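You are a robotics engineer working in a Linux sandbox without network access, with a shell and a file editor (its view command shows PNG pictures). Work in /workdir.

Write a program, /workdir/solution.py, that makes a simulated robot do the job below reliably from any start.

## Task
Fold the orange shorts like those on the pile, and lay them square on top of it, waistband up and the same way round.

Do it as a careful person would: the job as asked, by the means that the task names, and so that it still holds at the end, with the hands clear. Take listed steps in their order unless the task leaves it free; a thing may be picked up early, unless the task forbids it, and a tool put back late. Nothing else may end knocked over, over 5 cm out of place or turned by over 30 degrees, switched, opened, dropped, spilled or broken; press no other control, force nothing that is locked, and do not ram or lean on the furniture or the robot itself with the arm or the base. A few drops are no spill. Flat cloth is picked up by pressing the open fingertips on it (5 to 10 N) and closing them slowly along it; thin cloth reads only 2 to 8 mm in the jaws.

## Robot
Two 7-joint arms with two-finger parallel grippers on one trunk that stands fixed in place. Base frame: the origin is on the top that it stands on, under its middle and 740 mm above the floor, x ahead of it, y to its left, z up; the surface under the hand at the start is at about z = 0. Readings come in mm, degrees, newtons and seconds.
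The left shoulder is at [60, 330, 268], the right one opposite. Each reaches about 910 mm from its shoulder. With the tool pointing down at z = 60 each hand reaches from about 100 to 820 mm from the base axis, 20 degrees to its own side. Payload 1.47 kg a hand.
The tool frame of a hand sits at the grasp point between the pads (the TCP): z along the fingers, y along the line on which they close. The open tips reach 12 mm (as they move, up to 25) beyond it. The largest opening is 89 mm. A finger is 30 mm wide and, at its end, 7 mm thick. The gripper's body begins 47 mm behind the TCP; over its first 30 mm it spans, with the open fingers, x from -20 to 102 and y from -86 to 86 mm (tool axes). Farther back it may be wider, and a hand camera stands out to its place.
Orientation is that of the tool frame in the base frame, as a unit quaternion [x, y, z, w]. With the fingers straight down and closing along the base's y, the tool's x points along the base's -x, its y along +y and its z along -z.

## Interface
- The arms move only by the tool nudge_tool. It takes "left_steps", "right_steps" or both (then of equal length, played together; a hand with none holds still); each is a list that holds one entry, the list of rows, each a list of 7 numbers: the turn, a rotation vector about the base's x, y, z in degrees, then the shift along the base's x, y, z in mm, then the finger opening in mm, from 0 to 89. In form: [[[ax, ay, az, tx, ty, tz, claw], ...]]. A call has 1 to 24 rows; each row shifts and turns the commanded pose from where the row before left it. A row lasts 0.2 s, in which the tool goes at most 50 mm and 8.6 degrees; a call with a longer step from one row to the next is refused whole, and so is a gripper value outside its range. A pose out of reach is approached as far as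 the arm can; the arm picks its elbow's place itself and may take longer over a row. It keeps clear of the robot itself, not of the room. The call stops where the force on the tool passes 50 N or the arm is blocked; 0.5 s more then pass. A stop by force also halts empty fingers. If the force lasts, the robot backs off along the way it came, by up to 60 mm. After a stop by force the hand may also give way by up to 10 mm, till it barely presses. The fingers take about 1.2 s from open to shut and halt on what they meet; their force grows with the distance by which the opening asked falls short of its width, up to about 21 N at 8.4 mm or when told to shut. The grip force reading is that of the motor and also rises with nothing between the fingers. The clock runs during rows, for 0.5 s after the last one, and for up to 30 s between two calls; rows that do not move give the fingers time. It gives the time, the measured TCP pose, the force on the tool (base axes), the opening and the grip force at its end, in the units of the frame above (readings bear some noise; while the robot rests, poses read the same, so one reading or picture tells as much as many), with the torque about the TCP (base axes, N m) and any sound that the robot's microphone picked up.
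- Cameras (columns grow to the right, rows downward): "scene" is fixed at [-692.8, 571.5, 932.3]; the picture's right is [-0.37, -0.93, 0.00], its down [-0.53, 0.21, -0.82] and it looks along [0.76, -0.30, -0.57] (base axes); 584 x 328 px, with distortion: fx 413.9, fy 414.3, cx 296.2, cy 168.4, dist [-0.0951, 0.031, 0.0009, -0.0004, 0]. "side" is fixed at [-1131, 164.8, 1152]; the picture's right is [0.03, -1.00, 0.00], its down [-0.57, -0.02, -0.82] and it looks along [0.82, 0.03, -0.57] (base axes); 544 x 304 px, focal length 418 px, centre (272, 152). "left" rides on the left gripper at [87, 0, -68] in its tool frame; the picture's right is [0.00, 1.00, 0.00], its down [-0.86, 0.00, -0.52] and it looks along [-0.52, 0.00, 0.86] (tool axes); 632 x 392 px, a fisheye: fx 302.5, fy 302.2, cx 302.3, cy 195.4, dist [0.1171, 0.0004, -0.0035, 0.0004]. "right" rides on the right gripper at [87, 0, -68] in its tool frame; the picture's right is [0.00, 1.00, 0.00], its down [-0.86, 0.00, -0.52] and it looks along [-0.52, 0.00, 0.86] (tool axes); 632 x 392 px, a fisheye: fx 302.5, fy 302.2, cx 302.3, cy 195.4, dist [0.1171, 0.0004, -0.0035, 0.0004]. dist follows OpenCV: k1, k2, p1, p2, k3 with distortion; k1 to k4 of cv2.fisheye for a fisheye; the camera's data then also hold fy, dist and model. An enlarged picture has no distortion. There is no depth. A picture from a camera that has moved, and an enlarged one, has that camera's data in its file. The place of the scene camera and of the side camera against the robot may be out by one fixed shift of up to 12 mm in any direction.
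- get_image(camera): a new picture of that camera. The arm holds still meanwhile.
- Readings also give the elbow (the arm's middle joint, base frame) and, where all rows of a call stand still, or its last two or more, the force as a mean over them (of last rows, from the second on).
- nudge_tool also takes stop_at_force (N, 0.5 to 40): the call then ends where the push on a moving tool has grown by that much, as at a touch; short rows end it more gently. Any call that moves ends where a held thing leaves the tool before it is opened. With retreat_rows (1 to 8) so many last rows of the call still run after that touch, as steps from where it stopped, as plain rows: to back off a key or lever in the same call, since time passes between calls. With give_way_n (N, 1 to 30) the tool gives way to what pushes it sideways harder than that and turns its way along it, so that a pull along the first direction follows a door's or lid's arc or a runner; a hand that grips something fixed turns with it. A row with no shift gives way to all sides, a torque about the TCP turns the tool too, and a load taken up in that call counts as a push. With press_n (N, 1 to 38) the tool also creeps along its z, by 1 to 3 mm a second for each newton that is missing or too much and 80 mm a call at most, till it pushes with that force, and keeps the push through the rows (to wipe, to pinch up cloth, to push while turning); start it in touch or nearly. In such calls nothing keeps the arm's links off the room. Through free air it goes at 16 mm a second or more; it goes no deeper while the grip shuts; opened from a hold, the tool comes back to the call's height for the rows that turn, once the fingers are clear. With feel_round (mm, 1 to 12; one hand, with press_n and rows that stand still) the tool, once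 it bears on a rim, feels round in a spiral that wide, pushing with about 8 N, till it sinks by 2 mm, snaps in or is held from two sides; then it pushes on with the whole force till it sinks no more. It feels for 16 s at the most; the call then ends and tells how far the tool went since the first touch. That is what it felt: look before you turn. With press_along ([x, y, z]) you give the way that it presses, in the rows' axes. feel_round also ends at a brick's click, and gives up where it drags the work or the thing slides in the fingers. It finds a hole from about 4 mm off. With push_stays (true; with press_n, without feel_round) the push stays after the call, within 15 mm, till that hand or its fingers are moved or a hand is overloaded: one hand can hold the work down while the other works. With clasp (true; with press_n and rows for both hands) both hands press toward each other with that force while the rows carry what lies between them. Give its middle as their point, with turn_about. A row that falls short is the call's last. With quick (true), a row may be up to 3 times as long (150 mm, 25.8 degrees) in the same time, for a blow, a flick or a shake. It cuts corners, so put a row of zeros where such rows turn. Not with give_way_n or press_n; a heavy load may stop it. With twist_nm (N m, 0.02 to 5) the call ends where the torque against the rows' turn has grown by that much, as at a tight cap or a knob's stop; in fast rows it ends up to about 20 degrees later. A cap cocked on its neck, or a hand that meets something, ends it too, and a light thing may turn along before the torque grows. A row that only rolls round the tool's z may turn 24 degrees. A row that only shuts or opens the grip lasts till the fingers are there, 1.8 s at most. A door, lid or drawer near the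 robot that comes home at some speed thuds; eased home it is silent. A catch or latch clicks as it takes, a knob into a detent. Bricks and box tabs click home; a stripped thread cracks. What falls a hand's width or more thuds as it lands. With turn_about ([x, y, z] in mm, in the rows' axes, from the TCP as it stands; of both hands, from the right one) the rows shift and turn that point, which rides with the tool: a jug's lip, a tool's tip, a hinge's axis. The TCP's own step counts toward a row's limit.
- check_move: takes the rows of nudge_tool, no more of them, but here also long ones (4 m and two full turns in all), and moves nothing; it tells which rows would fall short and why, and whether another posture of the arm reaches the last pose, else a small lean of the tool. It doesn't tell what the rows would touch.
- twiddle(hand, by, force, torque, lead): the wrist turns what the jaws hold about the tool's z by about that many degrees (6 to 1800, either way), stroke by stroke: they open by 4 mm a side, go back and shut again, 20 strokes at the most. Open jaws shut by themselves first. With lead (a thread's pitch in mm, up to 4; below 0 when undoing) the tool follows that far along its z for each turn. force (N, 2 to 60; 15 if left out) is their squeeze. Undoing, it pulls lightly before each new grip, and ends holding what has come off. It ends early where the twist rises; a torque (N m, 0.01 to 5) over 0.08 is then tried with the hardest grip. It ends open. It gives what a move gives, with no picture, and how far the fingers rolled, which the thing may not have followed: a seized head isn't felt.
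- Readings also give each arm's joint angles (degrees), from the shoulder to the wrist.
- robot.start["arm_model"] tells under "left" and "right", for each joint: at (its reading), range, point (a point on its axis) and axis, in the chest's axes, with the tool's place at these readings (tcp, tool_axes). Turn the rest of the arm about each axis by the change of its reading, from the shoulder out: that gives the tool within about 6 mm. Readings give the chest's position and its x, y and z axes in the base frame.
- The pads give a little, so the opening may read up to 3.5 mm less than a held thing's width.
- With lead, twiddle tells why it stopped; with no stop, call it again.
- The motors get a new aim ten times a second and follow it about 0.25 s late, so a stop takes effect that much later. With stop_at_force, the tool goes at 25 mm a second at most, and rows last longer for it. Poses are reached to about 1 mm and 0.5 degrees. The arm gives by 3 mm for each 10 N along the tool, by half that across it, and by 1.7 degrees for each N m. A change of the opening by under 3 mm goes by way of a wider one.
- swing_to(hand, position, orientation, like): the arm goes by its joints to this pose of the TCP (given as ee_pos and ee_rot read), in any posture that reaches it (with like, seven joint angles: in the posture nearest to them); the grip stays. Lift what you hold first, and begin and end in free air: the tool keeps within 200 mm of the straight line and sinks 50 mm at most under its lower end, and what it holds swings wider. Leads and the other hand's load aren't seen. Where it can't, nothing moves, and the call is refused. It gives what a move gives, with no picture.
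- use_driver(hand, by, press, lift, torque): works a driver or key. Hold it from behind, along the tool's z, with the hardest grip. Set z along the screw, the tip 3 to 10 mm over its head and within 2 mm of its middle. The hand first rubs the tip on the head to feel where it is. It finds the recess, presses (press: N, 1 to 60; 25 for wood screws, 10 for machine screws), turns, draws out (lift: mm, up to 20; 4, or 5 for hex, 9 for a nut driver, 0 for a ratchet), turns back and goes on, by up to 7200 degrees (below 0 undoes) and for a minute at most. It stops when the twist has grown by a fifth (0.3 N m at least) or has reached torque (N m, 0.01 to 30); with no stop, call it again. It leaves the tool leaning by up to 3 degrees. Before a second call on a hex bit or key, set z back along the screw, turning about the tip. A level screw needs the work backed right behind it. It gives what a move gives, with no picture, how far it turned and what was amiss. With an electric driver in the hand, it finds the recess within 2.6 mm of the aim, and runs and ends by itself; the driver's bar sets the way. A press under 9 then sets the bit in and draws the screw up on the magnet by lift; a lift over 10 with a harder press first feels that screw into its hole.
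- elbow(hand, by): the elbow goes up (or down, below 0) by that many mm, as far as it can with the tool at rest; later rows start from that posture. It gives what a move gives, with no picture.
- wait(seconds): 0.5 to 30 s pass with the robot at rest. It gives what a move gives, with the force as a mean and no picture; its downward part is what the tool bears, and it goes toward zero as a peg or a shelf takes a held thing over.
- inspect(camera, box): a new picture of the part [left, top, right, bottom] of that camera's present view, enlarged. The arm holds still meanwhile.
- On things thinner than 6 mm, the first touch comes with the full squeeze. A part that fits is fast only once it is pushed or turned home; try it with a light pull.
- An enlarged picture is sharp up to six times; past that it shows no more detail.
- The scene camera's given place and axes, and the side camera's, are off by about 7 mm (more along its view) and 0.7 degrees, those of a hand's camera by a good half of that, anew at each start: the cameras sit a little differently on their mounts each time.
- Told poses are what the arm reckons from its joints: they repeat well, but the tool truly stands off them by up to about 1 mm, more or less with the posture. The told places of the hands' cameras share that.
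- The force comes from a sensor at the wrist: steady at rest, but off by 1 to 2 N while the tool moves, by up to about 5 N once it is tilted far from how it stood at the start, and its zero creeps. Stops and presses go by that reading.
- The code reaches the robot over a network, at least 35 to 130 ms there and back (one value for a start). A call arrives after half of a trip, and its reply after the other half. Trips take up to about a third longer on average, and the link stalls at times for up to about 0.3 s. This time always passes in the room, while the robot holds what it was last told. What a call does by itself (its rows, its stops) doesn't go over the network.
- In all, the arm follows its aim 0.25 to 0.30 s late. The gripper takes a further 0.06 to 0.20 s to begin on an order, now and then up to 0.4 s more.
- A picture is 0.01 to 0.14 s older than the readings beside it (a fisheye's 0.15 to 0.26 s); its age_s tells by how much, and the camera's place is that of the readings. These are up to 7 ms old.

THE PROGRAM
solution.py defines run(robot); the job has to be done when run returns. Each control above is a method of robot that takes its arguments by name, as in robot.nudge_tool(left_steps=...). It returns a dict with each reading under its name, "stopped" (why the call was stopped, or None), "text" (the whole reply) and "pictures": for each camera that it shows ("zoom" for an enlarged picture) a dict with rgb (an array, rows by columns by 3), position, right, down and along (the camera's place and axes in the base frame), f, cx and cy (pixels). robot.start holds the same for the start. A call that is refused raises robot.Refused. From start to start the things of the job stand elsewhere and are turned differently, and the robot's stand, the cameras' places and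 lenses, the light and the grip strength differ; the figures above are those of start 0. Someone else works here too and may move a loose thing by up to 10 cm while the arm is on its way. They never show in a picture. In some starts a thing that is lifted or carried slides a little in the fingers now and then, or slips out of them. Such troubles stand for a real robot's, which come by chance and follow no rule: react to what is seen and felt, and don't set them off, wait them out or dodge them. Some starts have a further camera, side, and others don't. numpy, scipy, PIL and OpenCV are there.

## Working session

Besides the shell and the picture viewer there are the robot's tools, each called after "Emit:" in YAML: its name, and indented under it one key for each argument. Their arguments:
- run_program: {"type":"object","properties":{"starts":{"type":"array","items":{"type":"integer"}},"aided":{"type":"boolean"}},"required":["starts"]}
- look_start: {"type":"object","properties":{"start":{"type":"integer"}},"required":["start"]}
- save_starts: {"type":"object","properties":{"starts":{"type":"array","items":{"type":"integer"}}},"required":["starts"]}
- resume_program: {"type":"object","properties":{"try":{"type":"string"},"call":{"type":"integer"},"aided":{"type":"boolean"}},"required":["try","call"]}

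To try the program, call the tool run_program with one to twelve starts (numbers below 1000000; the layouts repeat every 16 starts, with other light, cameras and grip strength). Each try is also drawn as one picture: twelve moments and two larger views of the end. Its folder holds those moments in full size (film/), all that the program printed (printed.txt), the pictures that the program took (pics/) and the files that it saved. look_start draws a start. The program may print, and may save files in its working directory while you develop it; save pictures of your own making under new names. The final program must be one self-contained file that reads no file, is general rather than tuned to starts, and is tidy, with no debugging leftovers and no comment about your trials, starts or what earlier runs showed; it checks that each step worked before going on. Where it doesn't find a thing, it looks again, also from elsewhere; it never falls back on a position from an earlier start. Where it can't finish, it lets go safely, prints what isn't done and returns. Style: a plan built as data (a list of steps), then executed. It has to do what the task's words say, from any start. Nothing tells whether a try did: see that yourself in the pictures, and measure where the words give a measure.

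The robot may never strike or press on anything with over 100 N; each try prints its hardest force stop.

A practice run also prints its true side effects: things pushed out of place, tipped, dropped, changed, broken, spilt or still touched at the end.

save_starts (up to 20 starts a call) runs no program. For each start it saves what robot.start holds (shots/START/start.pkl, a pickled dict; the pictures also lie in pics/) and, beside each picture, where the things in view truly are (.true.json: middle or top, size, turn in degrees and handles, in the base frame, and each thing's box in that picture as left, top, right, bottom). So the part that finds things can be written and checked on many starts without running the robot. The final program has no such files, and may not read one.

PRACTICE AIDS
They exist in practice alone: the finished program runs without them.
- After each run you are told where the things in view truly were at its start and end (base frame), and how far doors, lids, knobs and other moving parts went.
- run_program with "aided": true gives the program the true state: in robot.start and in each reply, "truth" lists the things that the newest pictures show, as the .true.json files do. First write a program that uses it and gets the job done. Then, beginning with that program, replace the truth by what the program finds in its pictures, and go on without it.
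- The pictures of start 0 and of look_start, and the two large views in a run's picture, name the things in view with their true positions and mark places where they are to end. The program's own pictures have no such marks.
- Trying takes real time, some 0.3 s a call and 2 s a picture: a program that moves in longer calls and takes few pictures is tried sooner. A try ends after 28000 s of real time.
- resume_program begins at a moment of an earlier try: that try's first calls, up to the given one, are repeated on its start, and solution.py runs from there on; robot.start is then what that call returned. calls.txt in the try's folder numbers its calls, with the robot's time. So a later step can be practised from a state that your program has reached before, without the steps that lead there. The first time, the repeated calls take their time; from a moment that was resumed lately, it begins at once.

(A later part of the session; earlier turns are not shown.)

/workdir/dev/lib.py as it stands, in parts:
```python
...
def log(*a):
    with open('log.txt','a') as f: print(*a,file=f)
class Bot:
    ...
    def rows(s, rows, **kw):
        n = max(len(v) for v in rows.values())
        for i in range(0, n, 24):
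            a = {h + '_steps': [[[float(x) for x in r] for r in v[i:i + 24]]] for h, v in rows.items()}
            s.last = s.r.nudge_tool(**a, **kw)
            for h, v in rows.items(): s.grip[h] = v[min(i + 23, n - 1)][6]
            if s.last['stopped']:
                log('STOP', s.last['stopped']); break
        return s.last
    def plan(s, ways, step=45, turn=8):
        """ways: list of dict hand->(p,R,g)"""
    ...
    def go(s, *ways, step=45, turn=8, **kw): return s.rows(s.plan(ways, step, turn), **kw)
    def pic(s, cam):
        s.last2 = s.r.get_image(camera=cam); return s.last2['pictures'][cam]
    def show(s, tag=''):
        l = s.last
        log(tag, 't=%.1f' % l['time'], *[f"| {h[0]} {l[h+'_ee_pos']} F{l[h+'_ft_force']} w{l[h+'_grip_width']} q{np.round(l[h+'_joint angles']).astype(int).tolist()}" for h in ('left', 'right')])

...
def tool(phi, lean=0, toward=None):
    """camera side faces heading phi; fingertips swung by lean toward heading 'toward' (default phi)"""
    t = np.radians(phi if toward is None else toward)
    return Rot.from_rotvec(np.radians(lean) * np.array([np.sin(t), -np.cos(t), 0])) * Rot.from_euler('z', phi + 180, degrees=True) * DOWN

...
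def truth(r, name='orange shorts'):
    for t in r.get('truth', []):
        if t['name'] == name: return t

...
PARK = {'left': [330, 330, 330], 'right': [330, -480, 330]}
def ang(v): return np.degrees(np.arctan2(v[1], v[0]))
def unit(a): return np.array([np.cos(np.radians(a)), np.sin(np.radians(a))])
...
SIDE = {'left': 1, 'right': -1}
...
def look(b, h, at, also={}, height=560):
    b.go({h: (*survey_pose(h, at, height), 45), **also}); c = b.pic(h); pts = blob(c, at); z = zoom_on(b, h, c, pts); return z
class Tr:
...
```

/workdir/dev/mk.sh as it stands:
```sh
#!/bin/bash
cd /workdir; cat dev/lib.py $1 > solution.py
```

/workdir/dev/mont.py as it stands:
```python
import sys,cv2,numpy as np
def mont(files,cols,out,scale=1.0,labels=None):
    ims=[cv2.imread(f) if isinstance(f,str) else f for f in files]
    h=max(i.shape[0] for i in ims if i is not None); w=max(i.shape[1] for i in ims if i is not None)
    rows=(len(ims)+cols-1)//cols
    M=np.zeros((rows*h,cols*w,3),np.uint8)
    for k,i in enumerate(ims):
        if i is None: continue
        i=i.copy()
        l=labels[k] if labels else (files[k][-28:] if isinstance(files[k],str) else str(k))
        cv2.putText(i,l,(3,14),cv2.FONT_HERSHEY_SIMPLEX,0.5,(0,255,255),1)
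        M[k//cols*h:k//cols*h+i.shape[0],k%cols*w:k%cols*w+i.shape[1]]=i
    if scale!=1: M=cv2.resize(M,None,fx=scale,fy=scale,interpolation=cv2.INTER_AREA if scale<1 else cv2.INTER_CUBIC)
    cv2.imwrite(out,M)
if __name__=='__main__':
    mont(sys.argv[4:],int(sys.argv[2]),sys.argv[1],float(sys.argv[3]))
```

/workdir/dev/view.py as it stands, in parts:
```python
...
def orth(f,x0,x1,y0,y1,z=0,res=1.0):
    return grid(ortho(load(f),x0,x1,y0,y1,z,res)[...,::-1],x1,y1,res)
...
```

Emit:
run_program:
  starts: [0,1,4,6,9,13]
  aided: true

```text
start 0: the program ran to its end; ended at 100 s after 43 calls; force stops 0; side effects: none; picture: runs/008_start0/film.png
truly, at the start (base frame, mm): orange shorts middle [103.0, 160.0, 27.0], its own corners (two of the hem, then the upper outer ends) [[103.0, 207.0, 2.0], [101.0, 107.0, 1.0], [94.0, 103.0, 32.0], [47.0, 115.0, 2.0]], the middle of its top edge [113.0, 78.0, 28.0], 27% lying open; blue plug middle [499.0, 581.0, 7.0], turned -90.0 degrees; blue t-shirt middle [340.0, 260.0, 29.0], its own corners (two of the hem, then the upper outer ends) [[442.0, 212.0, 2.0], [343.0, 324.0, 1.0], [343.0, 303.0, 20.0], [376.0, 181.0, 1.0]], the middle of its top edge [272.0, 283.0, 5.0], 21% lying open
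truly, at the end (base frame, mm): orange shorts middle [426.0, -166.0, 8.0], its own corners (two of the hem, then the upper outer ends) [[598.0, -60.0, 2.0], [414.0, -386.0, 2.0], [334.0, -249.0, 13.0], [467.0, -43.0, 18.0]], the middle of its top edge [401.0, -143.0, 10.0], 70% lying open; blue t-shirt middle [340.0, 260.0, 29.0], its own corners (two of the hem, then the upper outer ends) [[442.0, 212.0, 2.0], [343.0, 324.0, 1.0], [343.0, 303.0, 20.0], [376.0, 181.0, 1.0]], the middle of its top edge [272.0, 283.0, 5.0], 21% lying open; blue plug middle [499.0, 581.0, 7.0], turned -90.0 degrees

start 1: the program ran to its end; ended at 66 s after 31 calls; force stops 0; side effects: none; picture: runs/008_start1/film.png
truly, at the start (base frame, mm): orange shorts middle [101.0, 160.0, 33.0], its own corners (two of the hem, then the upper outer ends) [[142.0, 154.0, 1.0], [124.0, 235.0, 2.0], [73.0, 198.0, 1.0], [75.0, 157.0, 1.0]], the middle of its top edge [1.0, 145.0, 6.0], 25% lying open; blue t-shirt middle [340.0, 260.0, 29.0], its own corners (two of the hem, then the upper outer ends) [[442.0, 212.0, 2.0], [343.0, 324.0, 1.0], [343.0, 303.0, 20.0], [376.0, 181.0, 1.0]], the middle of its top edge [272.0, 283.0, 5.0], 21% lying open; blue plug middle [499.0, 581.0, 7.0], turned -90.0 degrees
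truly, at the end (base frame, mm): orange shorts middle [462.0, -167.0, 24.0], its own corners (two of the hem, then the upper outer ends) [[389.0, -98.0, 2.0], [388.0, -222.0, 1.0], [472.0, -148.0, 1.0], [581.0, -184.0, 1.0]], the middle of its top edge [525.0, -94.0, 2.0], 31% lying open; blue t-shirt middle [340.0, 260.0, 29.0], its own corners (two of the hem, then the upper outer ends) [[442.0, 212.0, 2.0], [343.0, 324.0, 1.0], [343.0, 303.0, 20.0], [376.0, 181.0, 1.0]], the middle of its top edge [272.0, 283.0, 5.0], 21% lying open; blue plug middle [499.0, 581.0, 7.0], turned -90.0 degrees
waist 114.79111463872106

start 4: the program ran to its end; ended at 63 s after 31 calls; force stops 0; side effects: none; picture: runs/008_start4/film.png
truly, at the start (base frame, mm): orange shorts middle [45.0, 150.0, 33.0], its own corners (two of the hem, then the upper outer ends) [[4.0, 156.0, 1.0], [22.0, 75.0, 2.0], [73.0, 112.0, 1.0], [71.0, 153.0, 1.0]], the middle of its top edge [145.0, 165.0, 6.0], 25% lying open; blue plug middle [449.0, 581.0, 7.0], turned -90.0 degrees; blue t-shirt middle [290.0, 260.0, 29.0], its own corners (two of the hem, then the upper outer ends) [[392.0, 212.0, 2.0], [293.0, 324.0, 1.0], [293.0, 303.0, 20.0], [326.0, 181.0, 1.0]], the middle of its top edge [222.0, 283.0, 5.0], 21% lying open
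truly, at the end (base frame, mm): orange shorts middle [426.0, -215.0, 23.0], its own corners (two of the hem, then the upper outer ends) [[435.0, -154.0, 1.0], [409.0, -281.0, 50.0], [337.0, -192.0, 19.0], [428.0, -226.0, 1.0]], the middle of its top edge [356.0, -249.0, 5.0], 30% lying open; blue t-shirt middle [290.0, 260.0, 29.0], its own corners (two of the hem, then the upper outer ends) [[392.0, 212.0, 2.0], [293.0, 324.0, 1.0], [293.0, 303.0, 20.0], [326.0, 181.0, 1.0]], the middle of its top edge [222.0, 283.0, 5.0], 21% lying open; blue plug middle [449.0, 581.0, 7.0], turned -90.0 degrees
waist 97.14422267947796

start 6: the program ran to its end; ended at 63 s after 31 calls; force stops 0; side effects: none; picture: runs/008_start6/film.png
truly, at the start (base frame, mm): orange shorts middle [95.0, 150.0, 33.0], its own corners (two of the hem, then the upper outer ends) [[54.0, 156.0, 1.0], [72.0, 75.0, 2.0], [123.0, 112.0, 1.0], [121.0, 153.0, 1.0]], the middle of its top edge [195.0, 165.0, 6.0], 25% lying open; blue plug middle [499.0, 581.0, 7.0], turned -90.0 degrees; blue t-shirt middle [340.0, 260.0, 29.0], its own corners (two of the hem, then the upper outer ends) [[442.0, 212.0, 2.0], [343.0, 324.0, 1.0], [343.0, 303.0, 20.0], [376.0, 181.0, 1.0]], the middle of its top edge [272.0, 283.0, 5.0], 21% lying open
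truly, at the end (base frame, mm): orange shorts middle [417.0, -192.0, 20.0], its own corners (two of the hem, then the upper outer ends) [[451.0, -161.0, 2.0], [293.0, -68.0, 5.0], [332.0, -176.0, 2.0], [433.0, -234.0, 1.0]], the middle of its top edge [353.0, -217.0, 3.0], 36% lying open; blue t-shirt middle [340.0, 260.0, 29.0], its own corners (two of the hem, then the upper outer ends) [[442.0, 212.0, 2.0], [343.0, 324.0, 1.0], [343.0, 303.0, 20.0], [376.0, 181.0, 1.0]], the middle of its top edge [272.0, 283.0, 5.0], 21% lying open; blue plug middle [499.0, 581.0, 7.0], turned -90.0 degrees
waist 116.46887996370532

start 9: the program crashed; ended at 38 s after 20 calls; force stops 0; side effects: none; picture: runs/008_start9/film.png
truly, at the start (base frame, mm): orange shorts middle [51.0, 160.0, 33.0], its own corners (two of the hem, then the upper outer ends) [[92.0, 154.0, 1.0], [74.0, 235.0, 2.0], [23.0, 198.0, 1.0], [25.0, 157.0, 1.0]], the middle of its top edge [-49.0, 145.0, 6.0], 25% lying open; blue t-shirt middle [290.0, 261.0, 29.0], its own corners (two of the hem, then the upper outer ends) [[392.0, 213.0, 2.0], [293.0, 324.0, 1.0], [293.0, 303.0, 20.0], [326.0, 181.0, 1.0]], the middle of its top edge [222.0, 283.0, 5.0], 21% lying open; blue plug middle [449.0, 581.0, 7.0], turned -90.0 degrees
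truly, at the end (base frame, mm): orange shorts middle [426.0, -155.0, 22.0], its own corners (two of the hem, then the upper outer ends) [[349.0, -163.0, 2.0], [365.0, -232.0, 2.0], [472.0, -185.0, 1.0], [438.0, -107.0, 1.0]], the middle of its top edge [517.0, -110.0, 7.0], 32% lying open
Traceback (most recent call last):
  File "solution.py", line 215, in run
    L=take_lowest(b,'right'); T('took2'); log('L',L)
  File "solution.py", line 193, in take_lowest
    R = inward(h, 68); g = tip + [0, 0, 25]; u = R.apply([0, 0, 1])
                           ~~~~^~~~~~~~~~~~
TypeError: unsupported operand type(s) for +: 'NoneType' and 'list'

start 13: the program ran to its end; ended at 65 s after 31 calls; force stops 0; side effects: none; picture: runs/008_start13/film.png
truly, at the start (base frame, mm): orange shorts middle [101.0, 160.0, 33.0], its own corners (two of the hem, then the upper outer ends) [[142.0, 154.0, 1.0], [124.0, 235.0, 2.0], [73.0, 198.0, 1.0], [75.0, 157.0, 1.0]], the middle of its top edge [1.0, 145.0, 6.0], 25% lying open; blue t-shirt middle [340.0, 260.0, 29.0], its own corners (two of the hem, then the upper outer ends) [[442.0, 212.0, 2.0], [343.0, 324.0, 1.0], [343.0, 303.0, 20.0], [376.0, 181.0, 1.0]], the middle of its top edge [272.0, 283.0, 5.0], 21% lying open; blue plug middle [499.0, 581.0, 7.0], turned -90.0 degrees
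truly, at the end (base frame, mm): orange shorts middle [355.0, -152.0, 16.0], its own corners (two of the hem, then the upper outer ends) [[565.0, -229.0, 14.0], [227.0, 51.0, 7.0], [321.0, -213.0, 1.0], [264.0, -286.0, 3.0]], the middle of its top edge [295.0, -243.0, 2.0], 54% lying open; blue t-shirt middle [340.0, 260.0, 29.0], its own corners (two of the hem, then the upper outer ends) [[442.0, 212.0, 2.0], [343.0, 324.0, 1.0], [343.0, 303.0, 20.0], [376.0, 181.0, 1.0]], the middle of its top edge [272.0, 283.0, 5.0], 21% lying open; blue plug middle [499.0, 581.0, 7.0], turned -90.0 degrees
waist 92.61749294814668
```

```bash
cd /workdir; python3 dev/mont.py dev/m1.png 4 0.7 runs/008_start*/pics/*zoom.png; grep -E '###|tip|STOP' runs/008_start*/log.txt | cut -c10-190
```

```text
start0/log.txt:### heap sim 9.4 real 12 [[103, 207, 2], [101, 107, 1], [94, 103, 32], [47, 115, 2]] [113.0, 78.0, 28.0] 0.27
start0/log.txt:### pinch1 sim 16.6 real 71 [[103, 207, 2], [101, 107, 1], [94, 103, 32], [47, 115, 2]] [113.0, 78.0, 28.0] 0.27
start0/log.txt:tip [431.93497692 -88.92430894 265.        ] top [ 439.82168716 -131.48422179  678.9254434 ] [[434.0, -87.0, 264.0], [509.0, -114.0, 504.0], [444.0, -76.0, 572.0], [4
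start0/log.txt:### took1 sim 35.9 real 206 [[438, -101, 262], [510, -120, 503], [446, -78, 571], [483, -148, 370]] [491.0, -121.0, 477.0] 0.17
start0/log.txt:tip [375.20813149  67.62832301 285.        ] top [440.26519283 -48.09920909 681.29033606] [[454.0, -49.0, 664.0], [375.0, 26.0, 292.0], [416.0, -43.0, 301.0], [431.0,
start0/log.txt:### took2 sim 56.0 real 322 [[454, -49, 664], [373, 80, 304], [381, 46, 309], [437, -119, 419]] [465.0, -24.0, 373.0] 0.17
start0/log.txt:### stretched sim 60.6 real 348 [[591, 47, 400], [580, -300, 415], [640, -219, 149], [572, -5, 146]] [610.0, -100.0, 146.0] 0.22
start0/log.txt:### laid sim 70.5 real 384 [[230, 65, 19], [236, -313, 9], [551, -225, 10], [519, 26, 15]] [538.0, -96.0, 2.0] 0.85
start0/log.txt:### hung sim 88.0 real 467 [[545, -55, 74], [371, -366, 77], [430, -326, 377], [582, -115, 379]] [520.0, -229.0, 373.0] 0.18
start0/log.txt:### flat sim 99.6 real 502 [[598, -60, 2], [414, -386, 2], [334, -249, 13], [467, -43, 18]] [401.0, -143.0, 10.0] 0.7
start1/log.txt:### heap sim 8.0 real 9 [[142, 154, 1], [124, 235, 2], [73, 198, 1], [75, 157, 1]] [1.0, 145.0, 6.0] 0.25
start1/log.txt:### pinch1 sim 20.2 real 125 [[142, 154, 1], [124, 235, 2], [73, 198, 1], [75, 157, 1]] [1.0, 145.0, 6.0] 0.25
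start1/log.txt:tip [ 441.12117921 -148.34049713  385.        ] top [ 440.17250114 -133.72152357  679.06173046] [[394.0, -83.0, 587.0], [424.0, -171.0, 380.0], [442.0, -77.0, 433.0],
start1/log.txt:### took1 sim 36.4 real 242 [[392, -84, 587], [414, -198, 385], [418, -134, 431], [513, -124, 537]] [480.0, -68.0, 498.0] 0.18
start1/log.txt:tip [397.57007651  50.27771831 175.        ] top [440.96293366 -48.47228169 680.53328102] [[389.0, -98.0, 2.0], [388.0, -222.0, 1.0], [472.0, -148.0, 1.0], [581.0, -1
start1/log.txt:### took2 sim 51.3 real 282 [[389, -98, 2], [388, -222, 1], [472, -148, 1], [581, -184, 1]] [525.0, -94.0, 2.0] 0.31
start1/log.txt:### stretched sim 56.3 real 289 [[389, -98, 2], [388, -222, 1], [472, -148, 1], [581, -184, 1]] [525.0, -94.0, 2.0] 0.31
start1/log.txt:### laid sim 66.1 real 302 [[389, -98, 2], [388, -222, 1], [472, -148, 1], [581, -184, 1]] [525.0, -94.0, 2.0] 0.31
start13/log.txt:### heap sim 8.8 real 11 [[142, 154, 1], [124, 235, 2], [73, 198, 1], [75, 157, 1]] [1.0, 145.0, 6.0] 0.25
start13/log.txt:### pinch1 sim 20.1 real 128 [[142, 154, 1], [124, 235, 2], [73, 198, 1], [75, 157, 1]] [1.0, 145.0, 6.0] 0.25
start13/log.txt:tip [ 428.69197199 -133.74099508  375.        ] top [ 439.58940789 -133.57432842  678.04732001] [[390.0, -78.0, 591.0], [416.0, -136.0, 372.0], [481.0, -68.0, 422.0]
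start13/log.txt:### took1 sim 36.3 real 266 [[396, -76, 589], [400, -134, 376], [495, -116, 414], [476, -48, 536]] [411.0, -70.0, 493.0] 0.17
start13/log.txt:tip [449.12912914 -11.05223476 295.        ] top [440.05018177 -48.02591897 681.24727384] [[431.0, 20.0, 301.0], [438.0, -46.0, 649.0], [363.0, -97.0, 446.0], [499.0
start13/log.txt:### took2 sim 52.7 real 352 [[422, 38, 304], [438, -45, 649], [373, -103, 443], [509, 4, 318]] [446.0, -68.0, 379.0] 0.17
start13/log.txt:### stretched sim 56.1 real 370 [[594, -205, 121], [579, 45, 388], [502, -203, 292], [570, -274, 409]] [553.0, -259.0, 371.0] 0.28
start13/log.txt:### laid sim 65.1 real 398 [[565, -229, 14], [227, 51, 7], [321, -213, 1], [264, -286, 3]] [295.0, -243.0, 2.0] 0.54
start4/log.txt:### heap sim 7.9 real 9 [[4, 156, 1], [22, 75, 2], [73, 112, 1], [71, 153, 1]] [145.0, 165.0, 6.0] 0.25
start4/log.txt:### pinch1 sim 19.6 real 113 [[4, 156, 1], [22, 75, 2], [73, 112, 1], [71, 153, 1]] [145.0, 165.0, 6.0] 0.25
start4/log.txt:tip [441.46990539 -93.25094861 285.        ] top [ 438.74561655 -134.54197705  678.91773489] [[434.0, -109.0, 280.0], [505.0, -120.0, 648.0], [378.0, -77.0, 490.0], [
start4/log.txt:### took1 sim 34.7 real 207 [[430, -171, 282], [506, -122, 650], [391, -64, 490], [382, -182, 336]] [371.0, -98.0, 418.0] 0.19
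start4/log.txt:tip [371.01447961   8.90860701 185.        ] top [439.86063345 -48.3990853  681.79003908] [[435.0, -154.0, 1.0], [409.0, -281.0, 50.0], [337.0, -192.0, 19.0], [428.0,
start4/log.txt:### took2 sim 49.1 real 252 [[435, -154, 1], [409, -281, 50], [337, -192, 19], [428, -226, 1]] [356.0, -249.0, 5.0] 0.3
start4/log.txt:### stretched sim 53.3 real 259 [[435, -154, 1], [409, -281, 50], [337, -192, 19], [428, -226, 1]] [356.0, -249.0, 5.0] 0.3
start4/log.txt:### laid sim 62.3 real 272 [[435, -154, 1], [409, -281, 50], [337, -192, 19], [428, -226, 1]] [356.0, -249.0, 5.0] 0.3
start6/log.txt:### heap sim 9.3 real 12 [[54, 156, 1], [72, 75, 2], [123, 112, 1], [121, 153, 1]] [195.0, 165.0, 6.0] 0.25
start6/log.txt:### pinch1 sim 16.7 real 68 [[54, 156, 1], [72, 75, 2], [123, 112, 1], [121, 153, 1]] [195.0, 165.0, 6.0] 0.25
start6/log.txt:tip [ 466.73720392 -116.61560504  295.        ] top [ 439.66093274 -132.431283    678.53960549] [[447.0, -127.0, 283.0], [502.0, -112.0, 657.0], [403.0, -68.0, 489.0]
start6/log.txt:### took1 sim 32.1 real 178 [[441, -168, 283], [502, -113, 657], [405, -67, 490], [395, -175, 332]] [392.0, -85.0, 412.0] 0.19
start6/log.txt:tip [405.30211909 114.37409227 300.        ] top [440.30211909 -48.62590773 682.5471032 ] [[451.0, -161.0, 2.0], [293.0, -68.0, 5.0], [332.0, -176.0, 2.0], [433.0, -2
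start6/log.txt:### took2 sim 47.0 real 218 [[451, -161, 2], [293, -68, 5], [332, -176, 2], [433, -234, 1]] [353.0, -217.0, 3.0] 0.36
start6/log.txt:### stretched sim 51.8 real 225 [[451, -161, 2], [293, -68, 5], [332, -176, 2], [433, -234, 1]] [353.0, -217.0, 3.0] 0.36
start6/log.txt:### laid sim 62.4 real 241 [[451, -161, 2], [293, -68, 5], [332, -176, 2], [433, -234, 1]] [353.0, -217.0, 3.0] 0.36
start9/log.txt:### heap sim 8.1 real 10 [[92, 154, 1], [74, 235, 2], [23, 198, 1], [25, 157, 1]] [-49.0, 145.0, 6.0] 0.25
start9/log.txt:### pinch1 sim 14.8 real 72 [[92, 154, 1], [74, 235, 2], [23, 198, 1], [25, 157, 1]] [-49.0, 145.0, 6.0] 0.25
start9/log.txt:tip [ 444.11423498 -104.76493691  390.        ] top [ 440.557188   -134.81527248  678.57562075] [[419.0, -97.0, 582.0], [406.0, -178.0, 388.0], [480.0, -118.0, 437.0]
start9/log.txt:### took1 sim 29.5 real 205 [[419, -97, 582], [408, -178, 388], [482, -118, 437], [403, -61, 546]] [486.0, -41.0, 506.0] 0.17
start9/log.txt:tip None top [439.5086829  -48.91581068 682.32548951] [[349.0, -163.0, 2.0], [365.0, -232.0, 2.0], [472.0, -185.0, 1.0], [438.0, -107.0, 1.0]]
```

View /workdir/dev/m1.png

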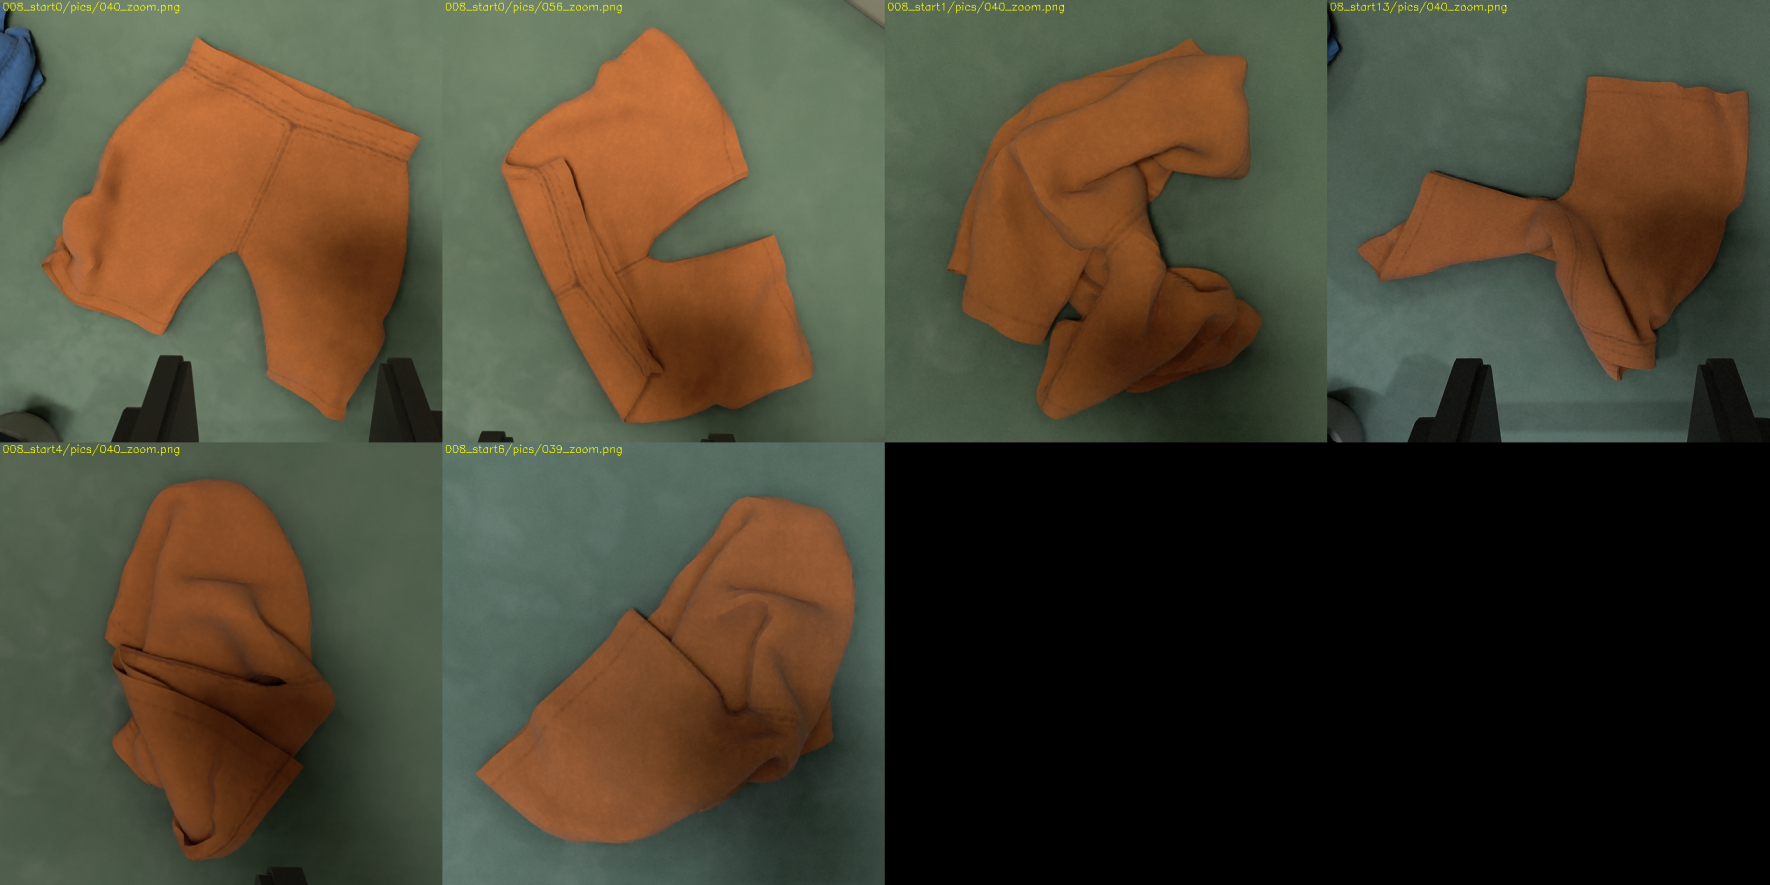

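```bash
cd /workdir; grep -A3 -E '^closed' runs/008_start{1,4,6,9}/log.txt | grep -v '###' | sed -E 's/ q\[[^]]*\]//g' | cut -c10-170 | head -20; tail -9 runs/008_start0/log.txt | cut -c1-230; python3 dev/mont.py dev/m1.png 3 0.75 $(for s in 1 4 6 9; do ls runs/008_start$s/pics/*left.png | sed -n 2,4p; done)
```

```text
start1/log.txt:closed t=36.4 | l [441.0, -148.4, 409.6] F[-0.7, -0.5, -0.3] w0.0 | r [440.5, -152.2, 687.5] F[0.2, 0.1, -1.1] w3.6
start1/log.txt- t=37.8 | l [439.6, -0.1, 500.1] F[-0.7, -0.5, -0.5] w0.0 | r [439.7, -220.3, 600.0] F[0.2, 0.2, -1.3] w3.6
start1/log.txt- t=40.8 | l [440.9, -30.4, 689.1] F[-0.7, -0.5, -0.6] w0.0 | r [400.3, -339.9, 520.4] F[0.0, 0.6, 0.3] w88.8

start1/log.txt:closed t=51.3 | l [440.7, -29.9, 689.9] F[-0.8, -0.6, -0.7] w0.0 | r [398.0, 49.2, 199.9] F[-0.2, 0.5, -0.1] w0.0
start1/log.txt-L 492.4903417537966
start1/log.txt- t=56.3 | l [579.5, 95.8, 430.6] F[-0.4, -0.4, -0.5] w0.0 | r [580.6, -355.5, 431.0] F[0.0, -0.2, 0.0] w0.0

start4/log.txt:closed t=34.7 | l [441.0, -93.7, 309.8] F[-1.1, -0.7, -1.4] w0.0 | r [438.9, -152.6, 687.0] F[0.0, 3.3, -1.7] w3.2
start4/log.txt- t=37.0 | l [440.7, 0.4, 499.6] F[-0.9, -0.6, -1.1] w0.0 | r [439.9, -220.4, 600.3] F[0.1, 3.4, -1.7] w3.2
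start4/log.txt- t=40.0 | l [439.8, -30.3, 690.3] F[-0.6, -0.8, -1.3] w0.0 | r [399.7, -340.2, 519.5] F[0.0, 3.0, -0.5] w88.8

start4/log.txt:closed t=49.1 | l [439.4, -30.3, 690.3] F[-1.2, -0.7, -1.0] w0.0 | r [371.2, 9.0, 210.2] F[0.5, 3.4, -0.6] w0.0
start4/log.txt-L 480.2184976322416
start4/log.txt- t=53.3 | l [580.4, 90.3, 429.4] F[-0.8, -0.9, -0.3] w0.0 | r [580.7, -351.6, 430.7] F[0.2, 1.9, 0.3] w0.0

start6/log.txt:closed t=32.1 | l [466.3, -116.9, 320.2] F[0.4, 0.5, -0.4] w0.0 | r [439.8, -150.5, 686.5] F[-0.2, -0.9, -0.1] w3.6
start6/log.txt- t=33.7 | l [439.3, 0.3, 499.7] F[0.2, 0.5, -0.3] w0.0 | r [440.0, -219.9, 599.9] F[-0.1, -0.9, -0.3] w3.6
start6/log.txt- t=37.0 | l [440.3, -30.5, 691.0] F[0.8, 0.6, -0.5] w0.0 | r [399.3, -340.2, 519.9] F[0.0, -0.9, 1.1] w88.8

### stretched sim 60.6 real 348 [[591, 47, 400], [580, -300, 415], [640, -219, 149], [572, -5, 146]] [610.0, -100.0, 146.0] 0.22
 t=65.2 | l [261.2, 51.8, 48.9] F[0.0, 0.3, -0.3] w3.3 q[47, -6, 10, 162, 61, 13, 88] | r [259.9, -311.4, 50.1] F[-0.4, 0.3, 0.2] w2.7 q[-3, -32, -9, 180, 24, 38, 60]
### laid sim 70.5 real 384 [[230, 65, 19], [236, -313, 9], [551, -225, 10], [519, 26, 15]] [538.0, -96.0, 2.0] 0.85
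 t=75.3 | l [511.8, 5.4, 28.8] F[-0.1, 0.2, 0.0] w45.3 q[27, 33, 9, 108, -8, 40, 138] | r [537.6, -207.9, 29.7] F[-0.4, -0.3, 0.3] w45.3 q[6, 23, 9, 123, -6, 34, 102]
pinched t=84.1 | l [512.4, 3.7, 29.0] F[-1.1, -1.1, 6.9] w12.0 q[28, 33, 9, 107, -8, 40, 138] | r [538.9, -207.4, 27.6] F[-1.2, 0.5, 6.0] w7.5 q[6, 24, 9, 123, -6, 34, 101]
 t=88.0 | l [560.3, -125.0, 395.5] F[-2.5, -3.8, -1.1] w12.0 q[33, 29, 16, 57, -12, 75, 102] | r [432.3, -309.0, 396.4] F[2.8, 4.2, 0.1] w3.6 q[-4, -32, 11, 124, -8, 73, 133]
### hung sim 88.0 real 467 [[545, -55, 74], [371, -366, 77], [430, -326, 377], [582, -115, 379]] [520.0, -229.0, 373.0] 0.18
 t=92.0 | l [429.5, -27.8, 131.0] F[-2.9, -6.0, 0.2] w12.0 q[97, 10, -48, 147, 14, -10, 92] | r [312.4, -221.7, 143.4] F[3.2, 6.1, 0.0] w3.6 q[10, -51, 45, 174, -3, 40, 171]
### flat sim 99.6 real 502 [[598, -60, 2], [414, -386, 2], [334, -249, 13], [467, -43, 18]] [401.0, -143.0, 10.0] 0.7
```

View /workdir/dev/m1.png

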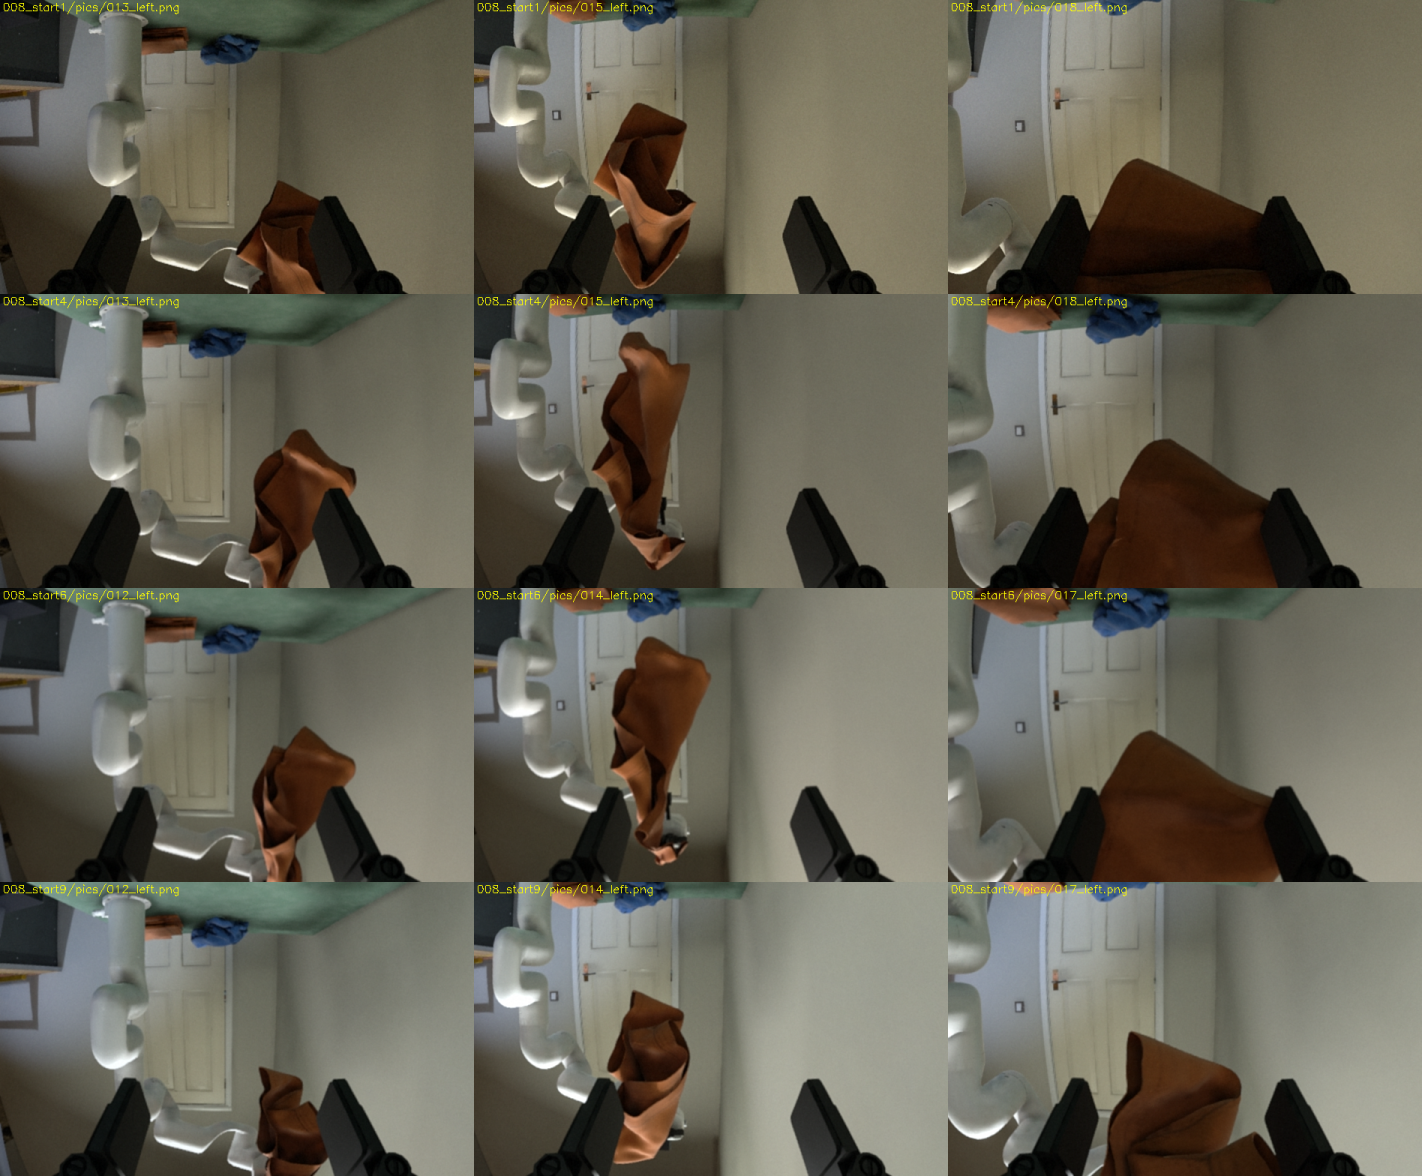

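```bash
cd /workdir; ls runs/008_start0/pics | grep png | tail -12 | tr '\n' ' '; cat runs/008_start0/calls.txt | sed -n 29,43p | tr '\n' ';'; python3 -c "
from dev.view import *
import glob
P='runs/008_start0/pics/'
fs=sorted(glob.glob(P+'04[1-9]*.png')+glob.glob(P+'05[01]*.png'))
mont([orth(P+'040_zoom.png',180,620,-400,150,3,0.9)]+fs[:4],3,'dev/m1.png')
"
```

```text
026_right.png 029_right.png 033_side.png 034_scene.png 039_right.png 040_zoom.png 045_left.png 046_right.png 048_side.png 049_scene.png 055_right.png 056_zoom.png 29 70.5 s nudge_tool;30 70.7 s get_image;31 70.8 s inspect;32 75.3 s nudge_tool;33 84.1 s nudge_tool;34 84.2 s get_image;35 84.2 s get_image;36 88.0 s nudge_tool;37 88.0 s get_image;38 88.1 s get_image;39 92.0 s nudge_tool;40 94.3 s nudge_tool;41 99.6 s nudge_tool;42 99.7 s get_image;43 99.9 s inspect;
```

View /workdir/dev/m1.png

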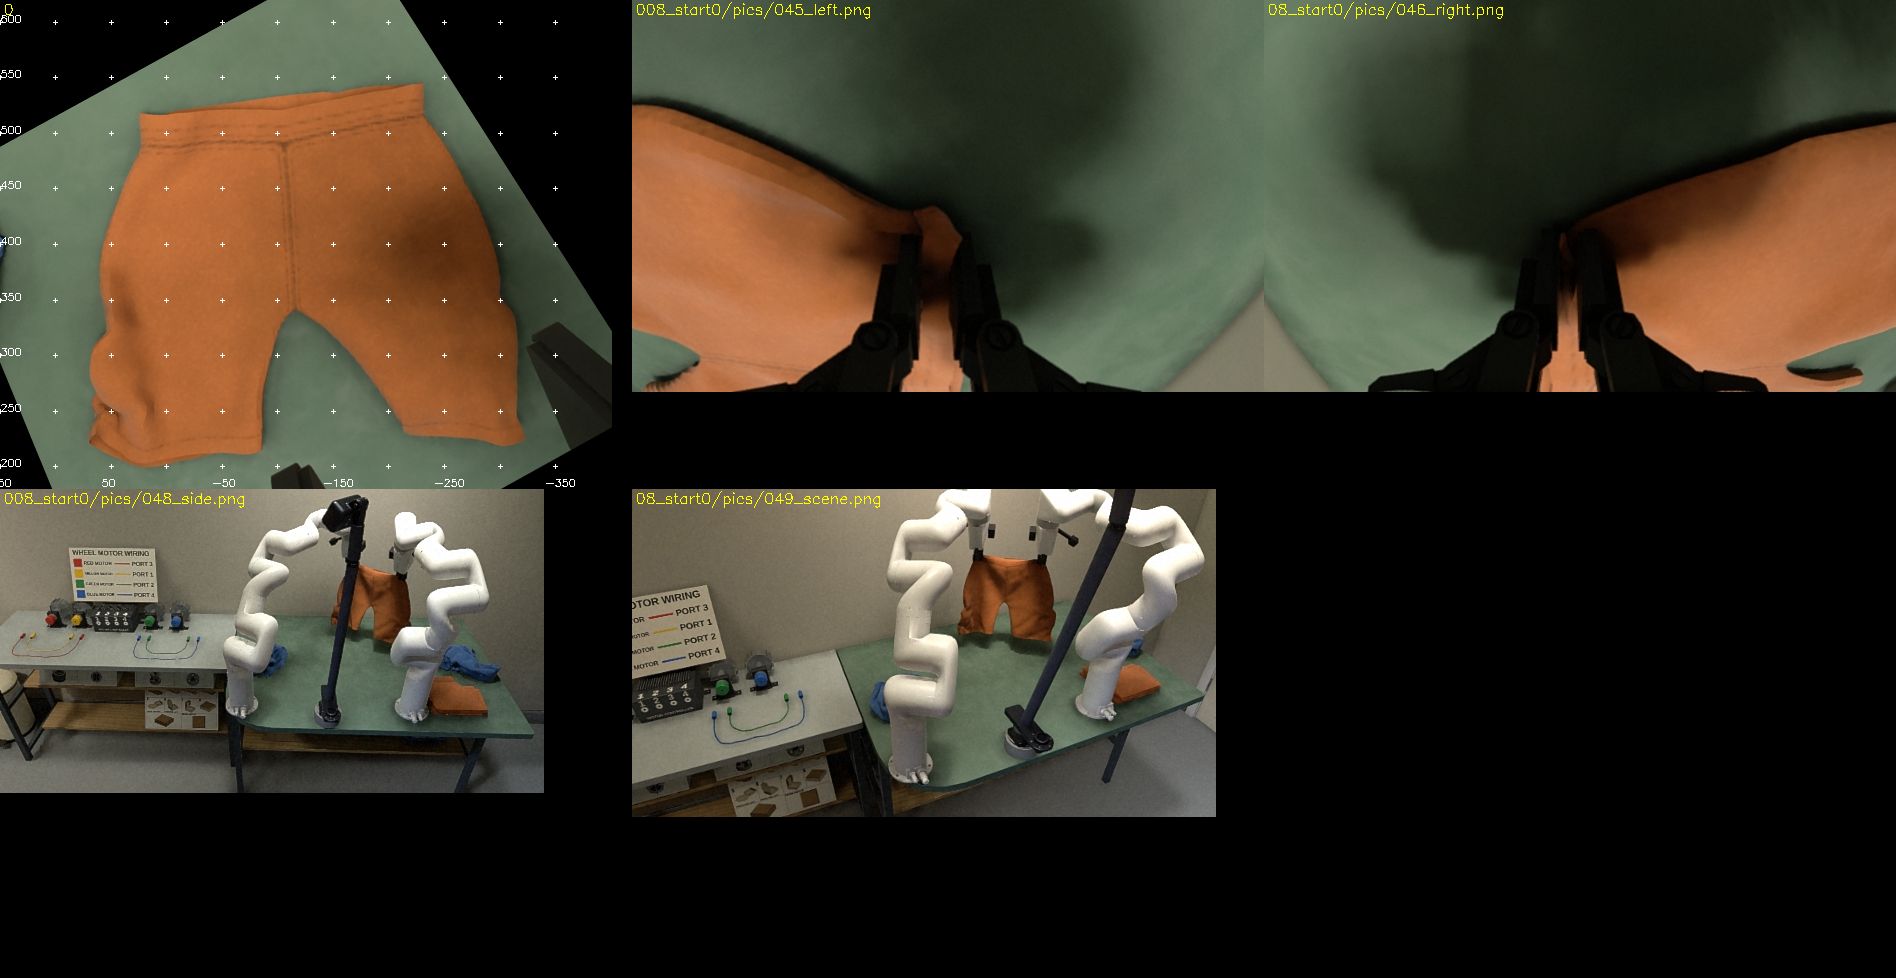

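```bash
cd /workdir; python3 - <<'E'
s=open('dev/lib.py').read()
s=s.replace("""        return s.last
    def plan""","""            if 'short' in s.last['text'] or 'row' in s.last['text']: log('NOTE', [l for l in s.last['text'].splitlines() if 'row' in l or 'short' in l])
        return s.last
    def plan""")
s+='''
def press_close(b, hs, opening, force=7):
    rows = [[0] * 6 + [opening]] * 2 + [[0] * 6 + [opening * f] for f in (.7, .4, 0)]
    b.rows({h: rows for h in hs}, press_n=force)
def pinch2(b, P, Rs, opening=40, z=29, high=140):
    b.go({h:([*P[h],high],Rs[h],opening) for h in P},{**{h:([*P[h],z],None,opening) for h in P},'step':35}); b.show('down')
    press_close(b,P,opening); b.show('pinched')
def corners(b):
    t=truth(b.last2); return np.array(t['own_corners'])[:,:2], np.array(t['centre'][:2])
'''
open('dev/lib.py','w').write(s)
E
cat > dev/e2.py <<'E'
def run(robot):
    b = Bot(robot); T=Tr(b); b.pic('right')
    C,mid=corners(b); W=C[2:]; W=W[np.argsort(-W[:,1])]; v=W[0]-W[1]; D=np.linalg.norm(v); v/=D
    u=np.array([v[1],-v[0]]); u*=np.sign(u@(mid-W.mean(0)))
    P={'left':W[0]-v*18+u*8,'right':W[1]+v*18+u*8}
    pinch2(b,P,{h:tool(ang(v)) for h in SIDE}); T('pinch')
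    th=-35; c=np.array([260,-50]); u=unit(th); v=unit(th+90); hw=(D-36)/2
    def lay(s,z,lean,g=None,hw=hw): return {h:([*(c+u*s+v*hw*SIDE[h]),z],tool(th+90,lean,th),g) for h in SIDE}
    b.go({h:([P[h][0]-60,P[h][1],360],None) for h in SIDE},lay(330,380,20),step=40); b.show()
    b.go(lay(340,315,20),lay(170,150,20),lay(50,50,15),lay(0,30,15),step=35); b.show()
    b.go(lay(0,30,15,40),lay(-20,70,15,40),lay(0,200,10,40))
    look(b,'right',[400,-150],{'left':(PARK['left'],tool(90))}); T('flat')
    C,mid=corners(b); W=C[2:]; W=W[np.argsort(-W@v)]; H=C[:2]; H=H[np.argsort(-H@v)]
    v=(W[0]-W[1]); v/=np.linalg.norm(v); u=np.array([v[1],-v[0]])
    P={'left':W[0]-v*8+u*20,'right':H[0]-v*10-u*22}; Q={'left':W[1]+v*8+u*20,'right':H[1]+v*10-u*22}
    pinch2(b,P,{'left':tool(ang(u)),'right':tool(ang(u))}); T('pinch')
    ways=[]
    for a in (30,60,90,120,150,180):
        f=(1-np.cos(np.radians(a)))/2
        ways.append({h:([*(P[h]+(Q[h]-P[h])*f),33+np.sin(np.radians(a))*np.linalg.norm(Q[h]-P[h])*.36],) for h in SIDE})
    b.go(*ways[:3],step=35); b.show(); b.pic('side'); b.pic('scene'); b.go(*ways[3:],step=35); b.show(); b.pic('left'); b.pic('right')
    b.go({h:(None,None,40) for h in SIDE},{h:([*(Q[h]-v*10),80],) for h in SIDE},{h:([*(Q[h]+[40,0]),200],) for h in SIDE})
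    look(b,'right',[360,-200],{'left':(PARK['left'],tool(90))}); T('folded')
E
dev/mk.sh dev/e2.py
```

```text
(no output)
```

Emit:
resume_program:
  try: "runs/008_start0"
  call: 31
  aided: true

```text
start 0: the program ran to its end; ended at 116 s after 21 calls; force stops 0; side effects: none; picture: runs/009_start0/film.png
truly, at the start (base frame, mm): orange shorts middle [103.0, 160.0, 27.0], its own corners (two of the hem, then the upper outer ends) [[103.0, 207.0, 2.0], [101.0, 107.0, 1.0], [94.0, 103.0, 32.0], [47.0, 115.0, 2.0]], the middle of its top edge [113.0, 78.0, 28.0], 27% lying open; blue plug middle [499.0, 581.0, 7.0], turned -90.0 degrees; blue t-shirt middle [340.0, 260.0, 29.0], its own corners (two of the hem, then the upper outer ends) [[442.0, 212.0, 2.0], [343.0, 324.0, 1.0], [343.0, 303.0, 20.0], [376.0, 181.0, 1.0]], the middle of its top edge [272.0, 283.0, 5.0], 21% lying open
truly, at the end (base frame, mm): orange shorts middle [337.0, -207.0, 10.0], its own corners (two of the hem, then the upper outer ends) [[381.0, -353.0, 33.0], [375.0, -343.0, 2.0], [196.0, -130.0, 8.0], [189.0, -153.0, 14.0]], the middle of its top edge [258.0, -68.0, 22.0], 44% lying open; blue t-shirt middle [340.0, 260.0, 29.0], its own corners (two of the hem, then the upper outer ends) [[442.0, 212.0, 2.0], [343.0, 324.0, 1.0], [343.0, 303.0, 20.0], [376.0, 181.0, 1.0]], the middle of its top edge [272.0, 283.0, 5.0], 21% lying open; blue plug middle [499.0, 581.0, 7.0], turned -90.0 degrees
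```

```bash
cd /workdir; cat > dev/last.sh <<'E'
#!/bin/bash
cd /workdir; D=$(ls -d runs/* | tail -1); echo $D; sed -E 's/\.[0-9]([],])/\1/g; s/, /,/g' $D/log.txt | cut -c1-${3:-200}; python3 dev/mont.py dev/m1.png ${1:-4} ${2:-0.7} $(ls $D/pics/*.png | grep -v /000_ | tail -${4:-12})
E
chmod +x dev/last.sh; dev/last.sh
```

```text
runs/009_start0
down t=74.3 | l [513,6,28] F[-0,0,1] w40.5 q[29,33,7,107,-6,40,137] | r [541,-207,29] F[-0,0,0] w40.5 q[31,24,-17,123,12,34,-92]
pinched t=77.6 | l [514,4,30] F[-0,0,8] w5.1 q[29,32,7,108,-6,40,137] | r [541,-207,29] F[-1,0,6] w5.1 q[31,24,-16,123,13,34,-92]
### pinch sim 77.6 real 32 [[230,65,19],[236,-313,9],[551,-225,10],[519,26,15]] [538,-96,2] 0.85
 t=82.1 | l [591,-148,374] F[-1,-1,-0] w2.7 q[38,43,14,37,-13,81,101] | r [467,-328,375] F[0,1,-0] w2.7 q[24,-26,-13,122,-21,71,-38]
 t=85.9 | l [322,37,33] F[0,-2,4] w3.3 q[39,6,4,156,-35,4,132] | r [197,-139,31] F[2,1,3] w3.3 q[41,-19,25,174,-17,26,26]
### flat sim 90.7 real 99 [[624,-39,11],[381,-337,2],[188,-154,16],[322,55,9]] [263,-47,5] 0.89
down t=96.4 | l [334,37,28] F[0,-0,1] w39.9 q[57,10,-10,144,4,26,11] | r [599,-35,29] F[-0,0,0] w39.9 q[33,42,-5,91,5,47,58]
pinched t=104.4 | l [334,36,29] F[-0,0,8] w7.5 q[57,10,-10,143,4,26,11] | r [600,-34,29] F[-0,-0,6] w3.3 q[33,42,-5,91,5,47,59]
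### pinch sim 104.4 real 169 [[624,-39,11],[381,-337,2],[188,-154,16],[322,55,9]] [263,-47,5] 0.89
 t=106.8 | l [271,-58,113] F[0,0,-0] w6.9 q[64,5,-3,132,0,44,29] | r [481,-176,158] F[0,0,-0] w3.3 q[29,1,-9,128,0,51,53]
 t=109.4 | l [209,-158,33] F[0,0,1] w6.9 q[71,25,2,119,-2,36,41] | r [369,-317,34] F[-0,1,3] w3.3 q[20,-6,-18,162,-4,23,38]
### folded sim 115.9 real 212 [[381,-353,33],[375,-343,2],[196,-130,8],[189,-153,14]] [258,-68,22] 0.44
```

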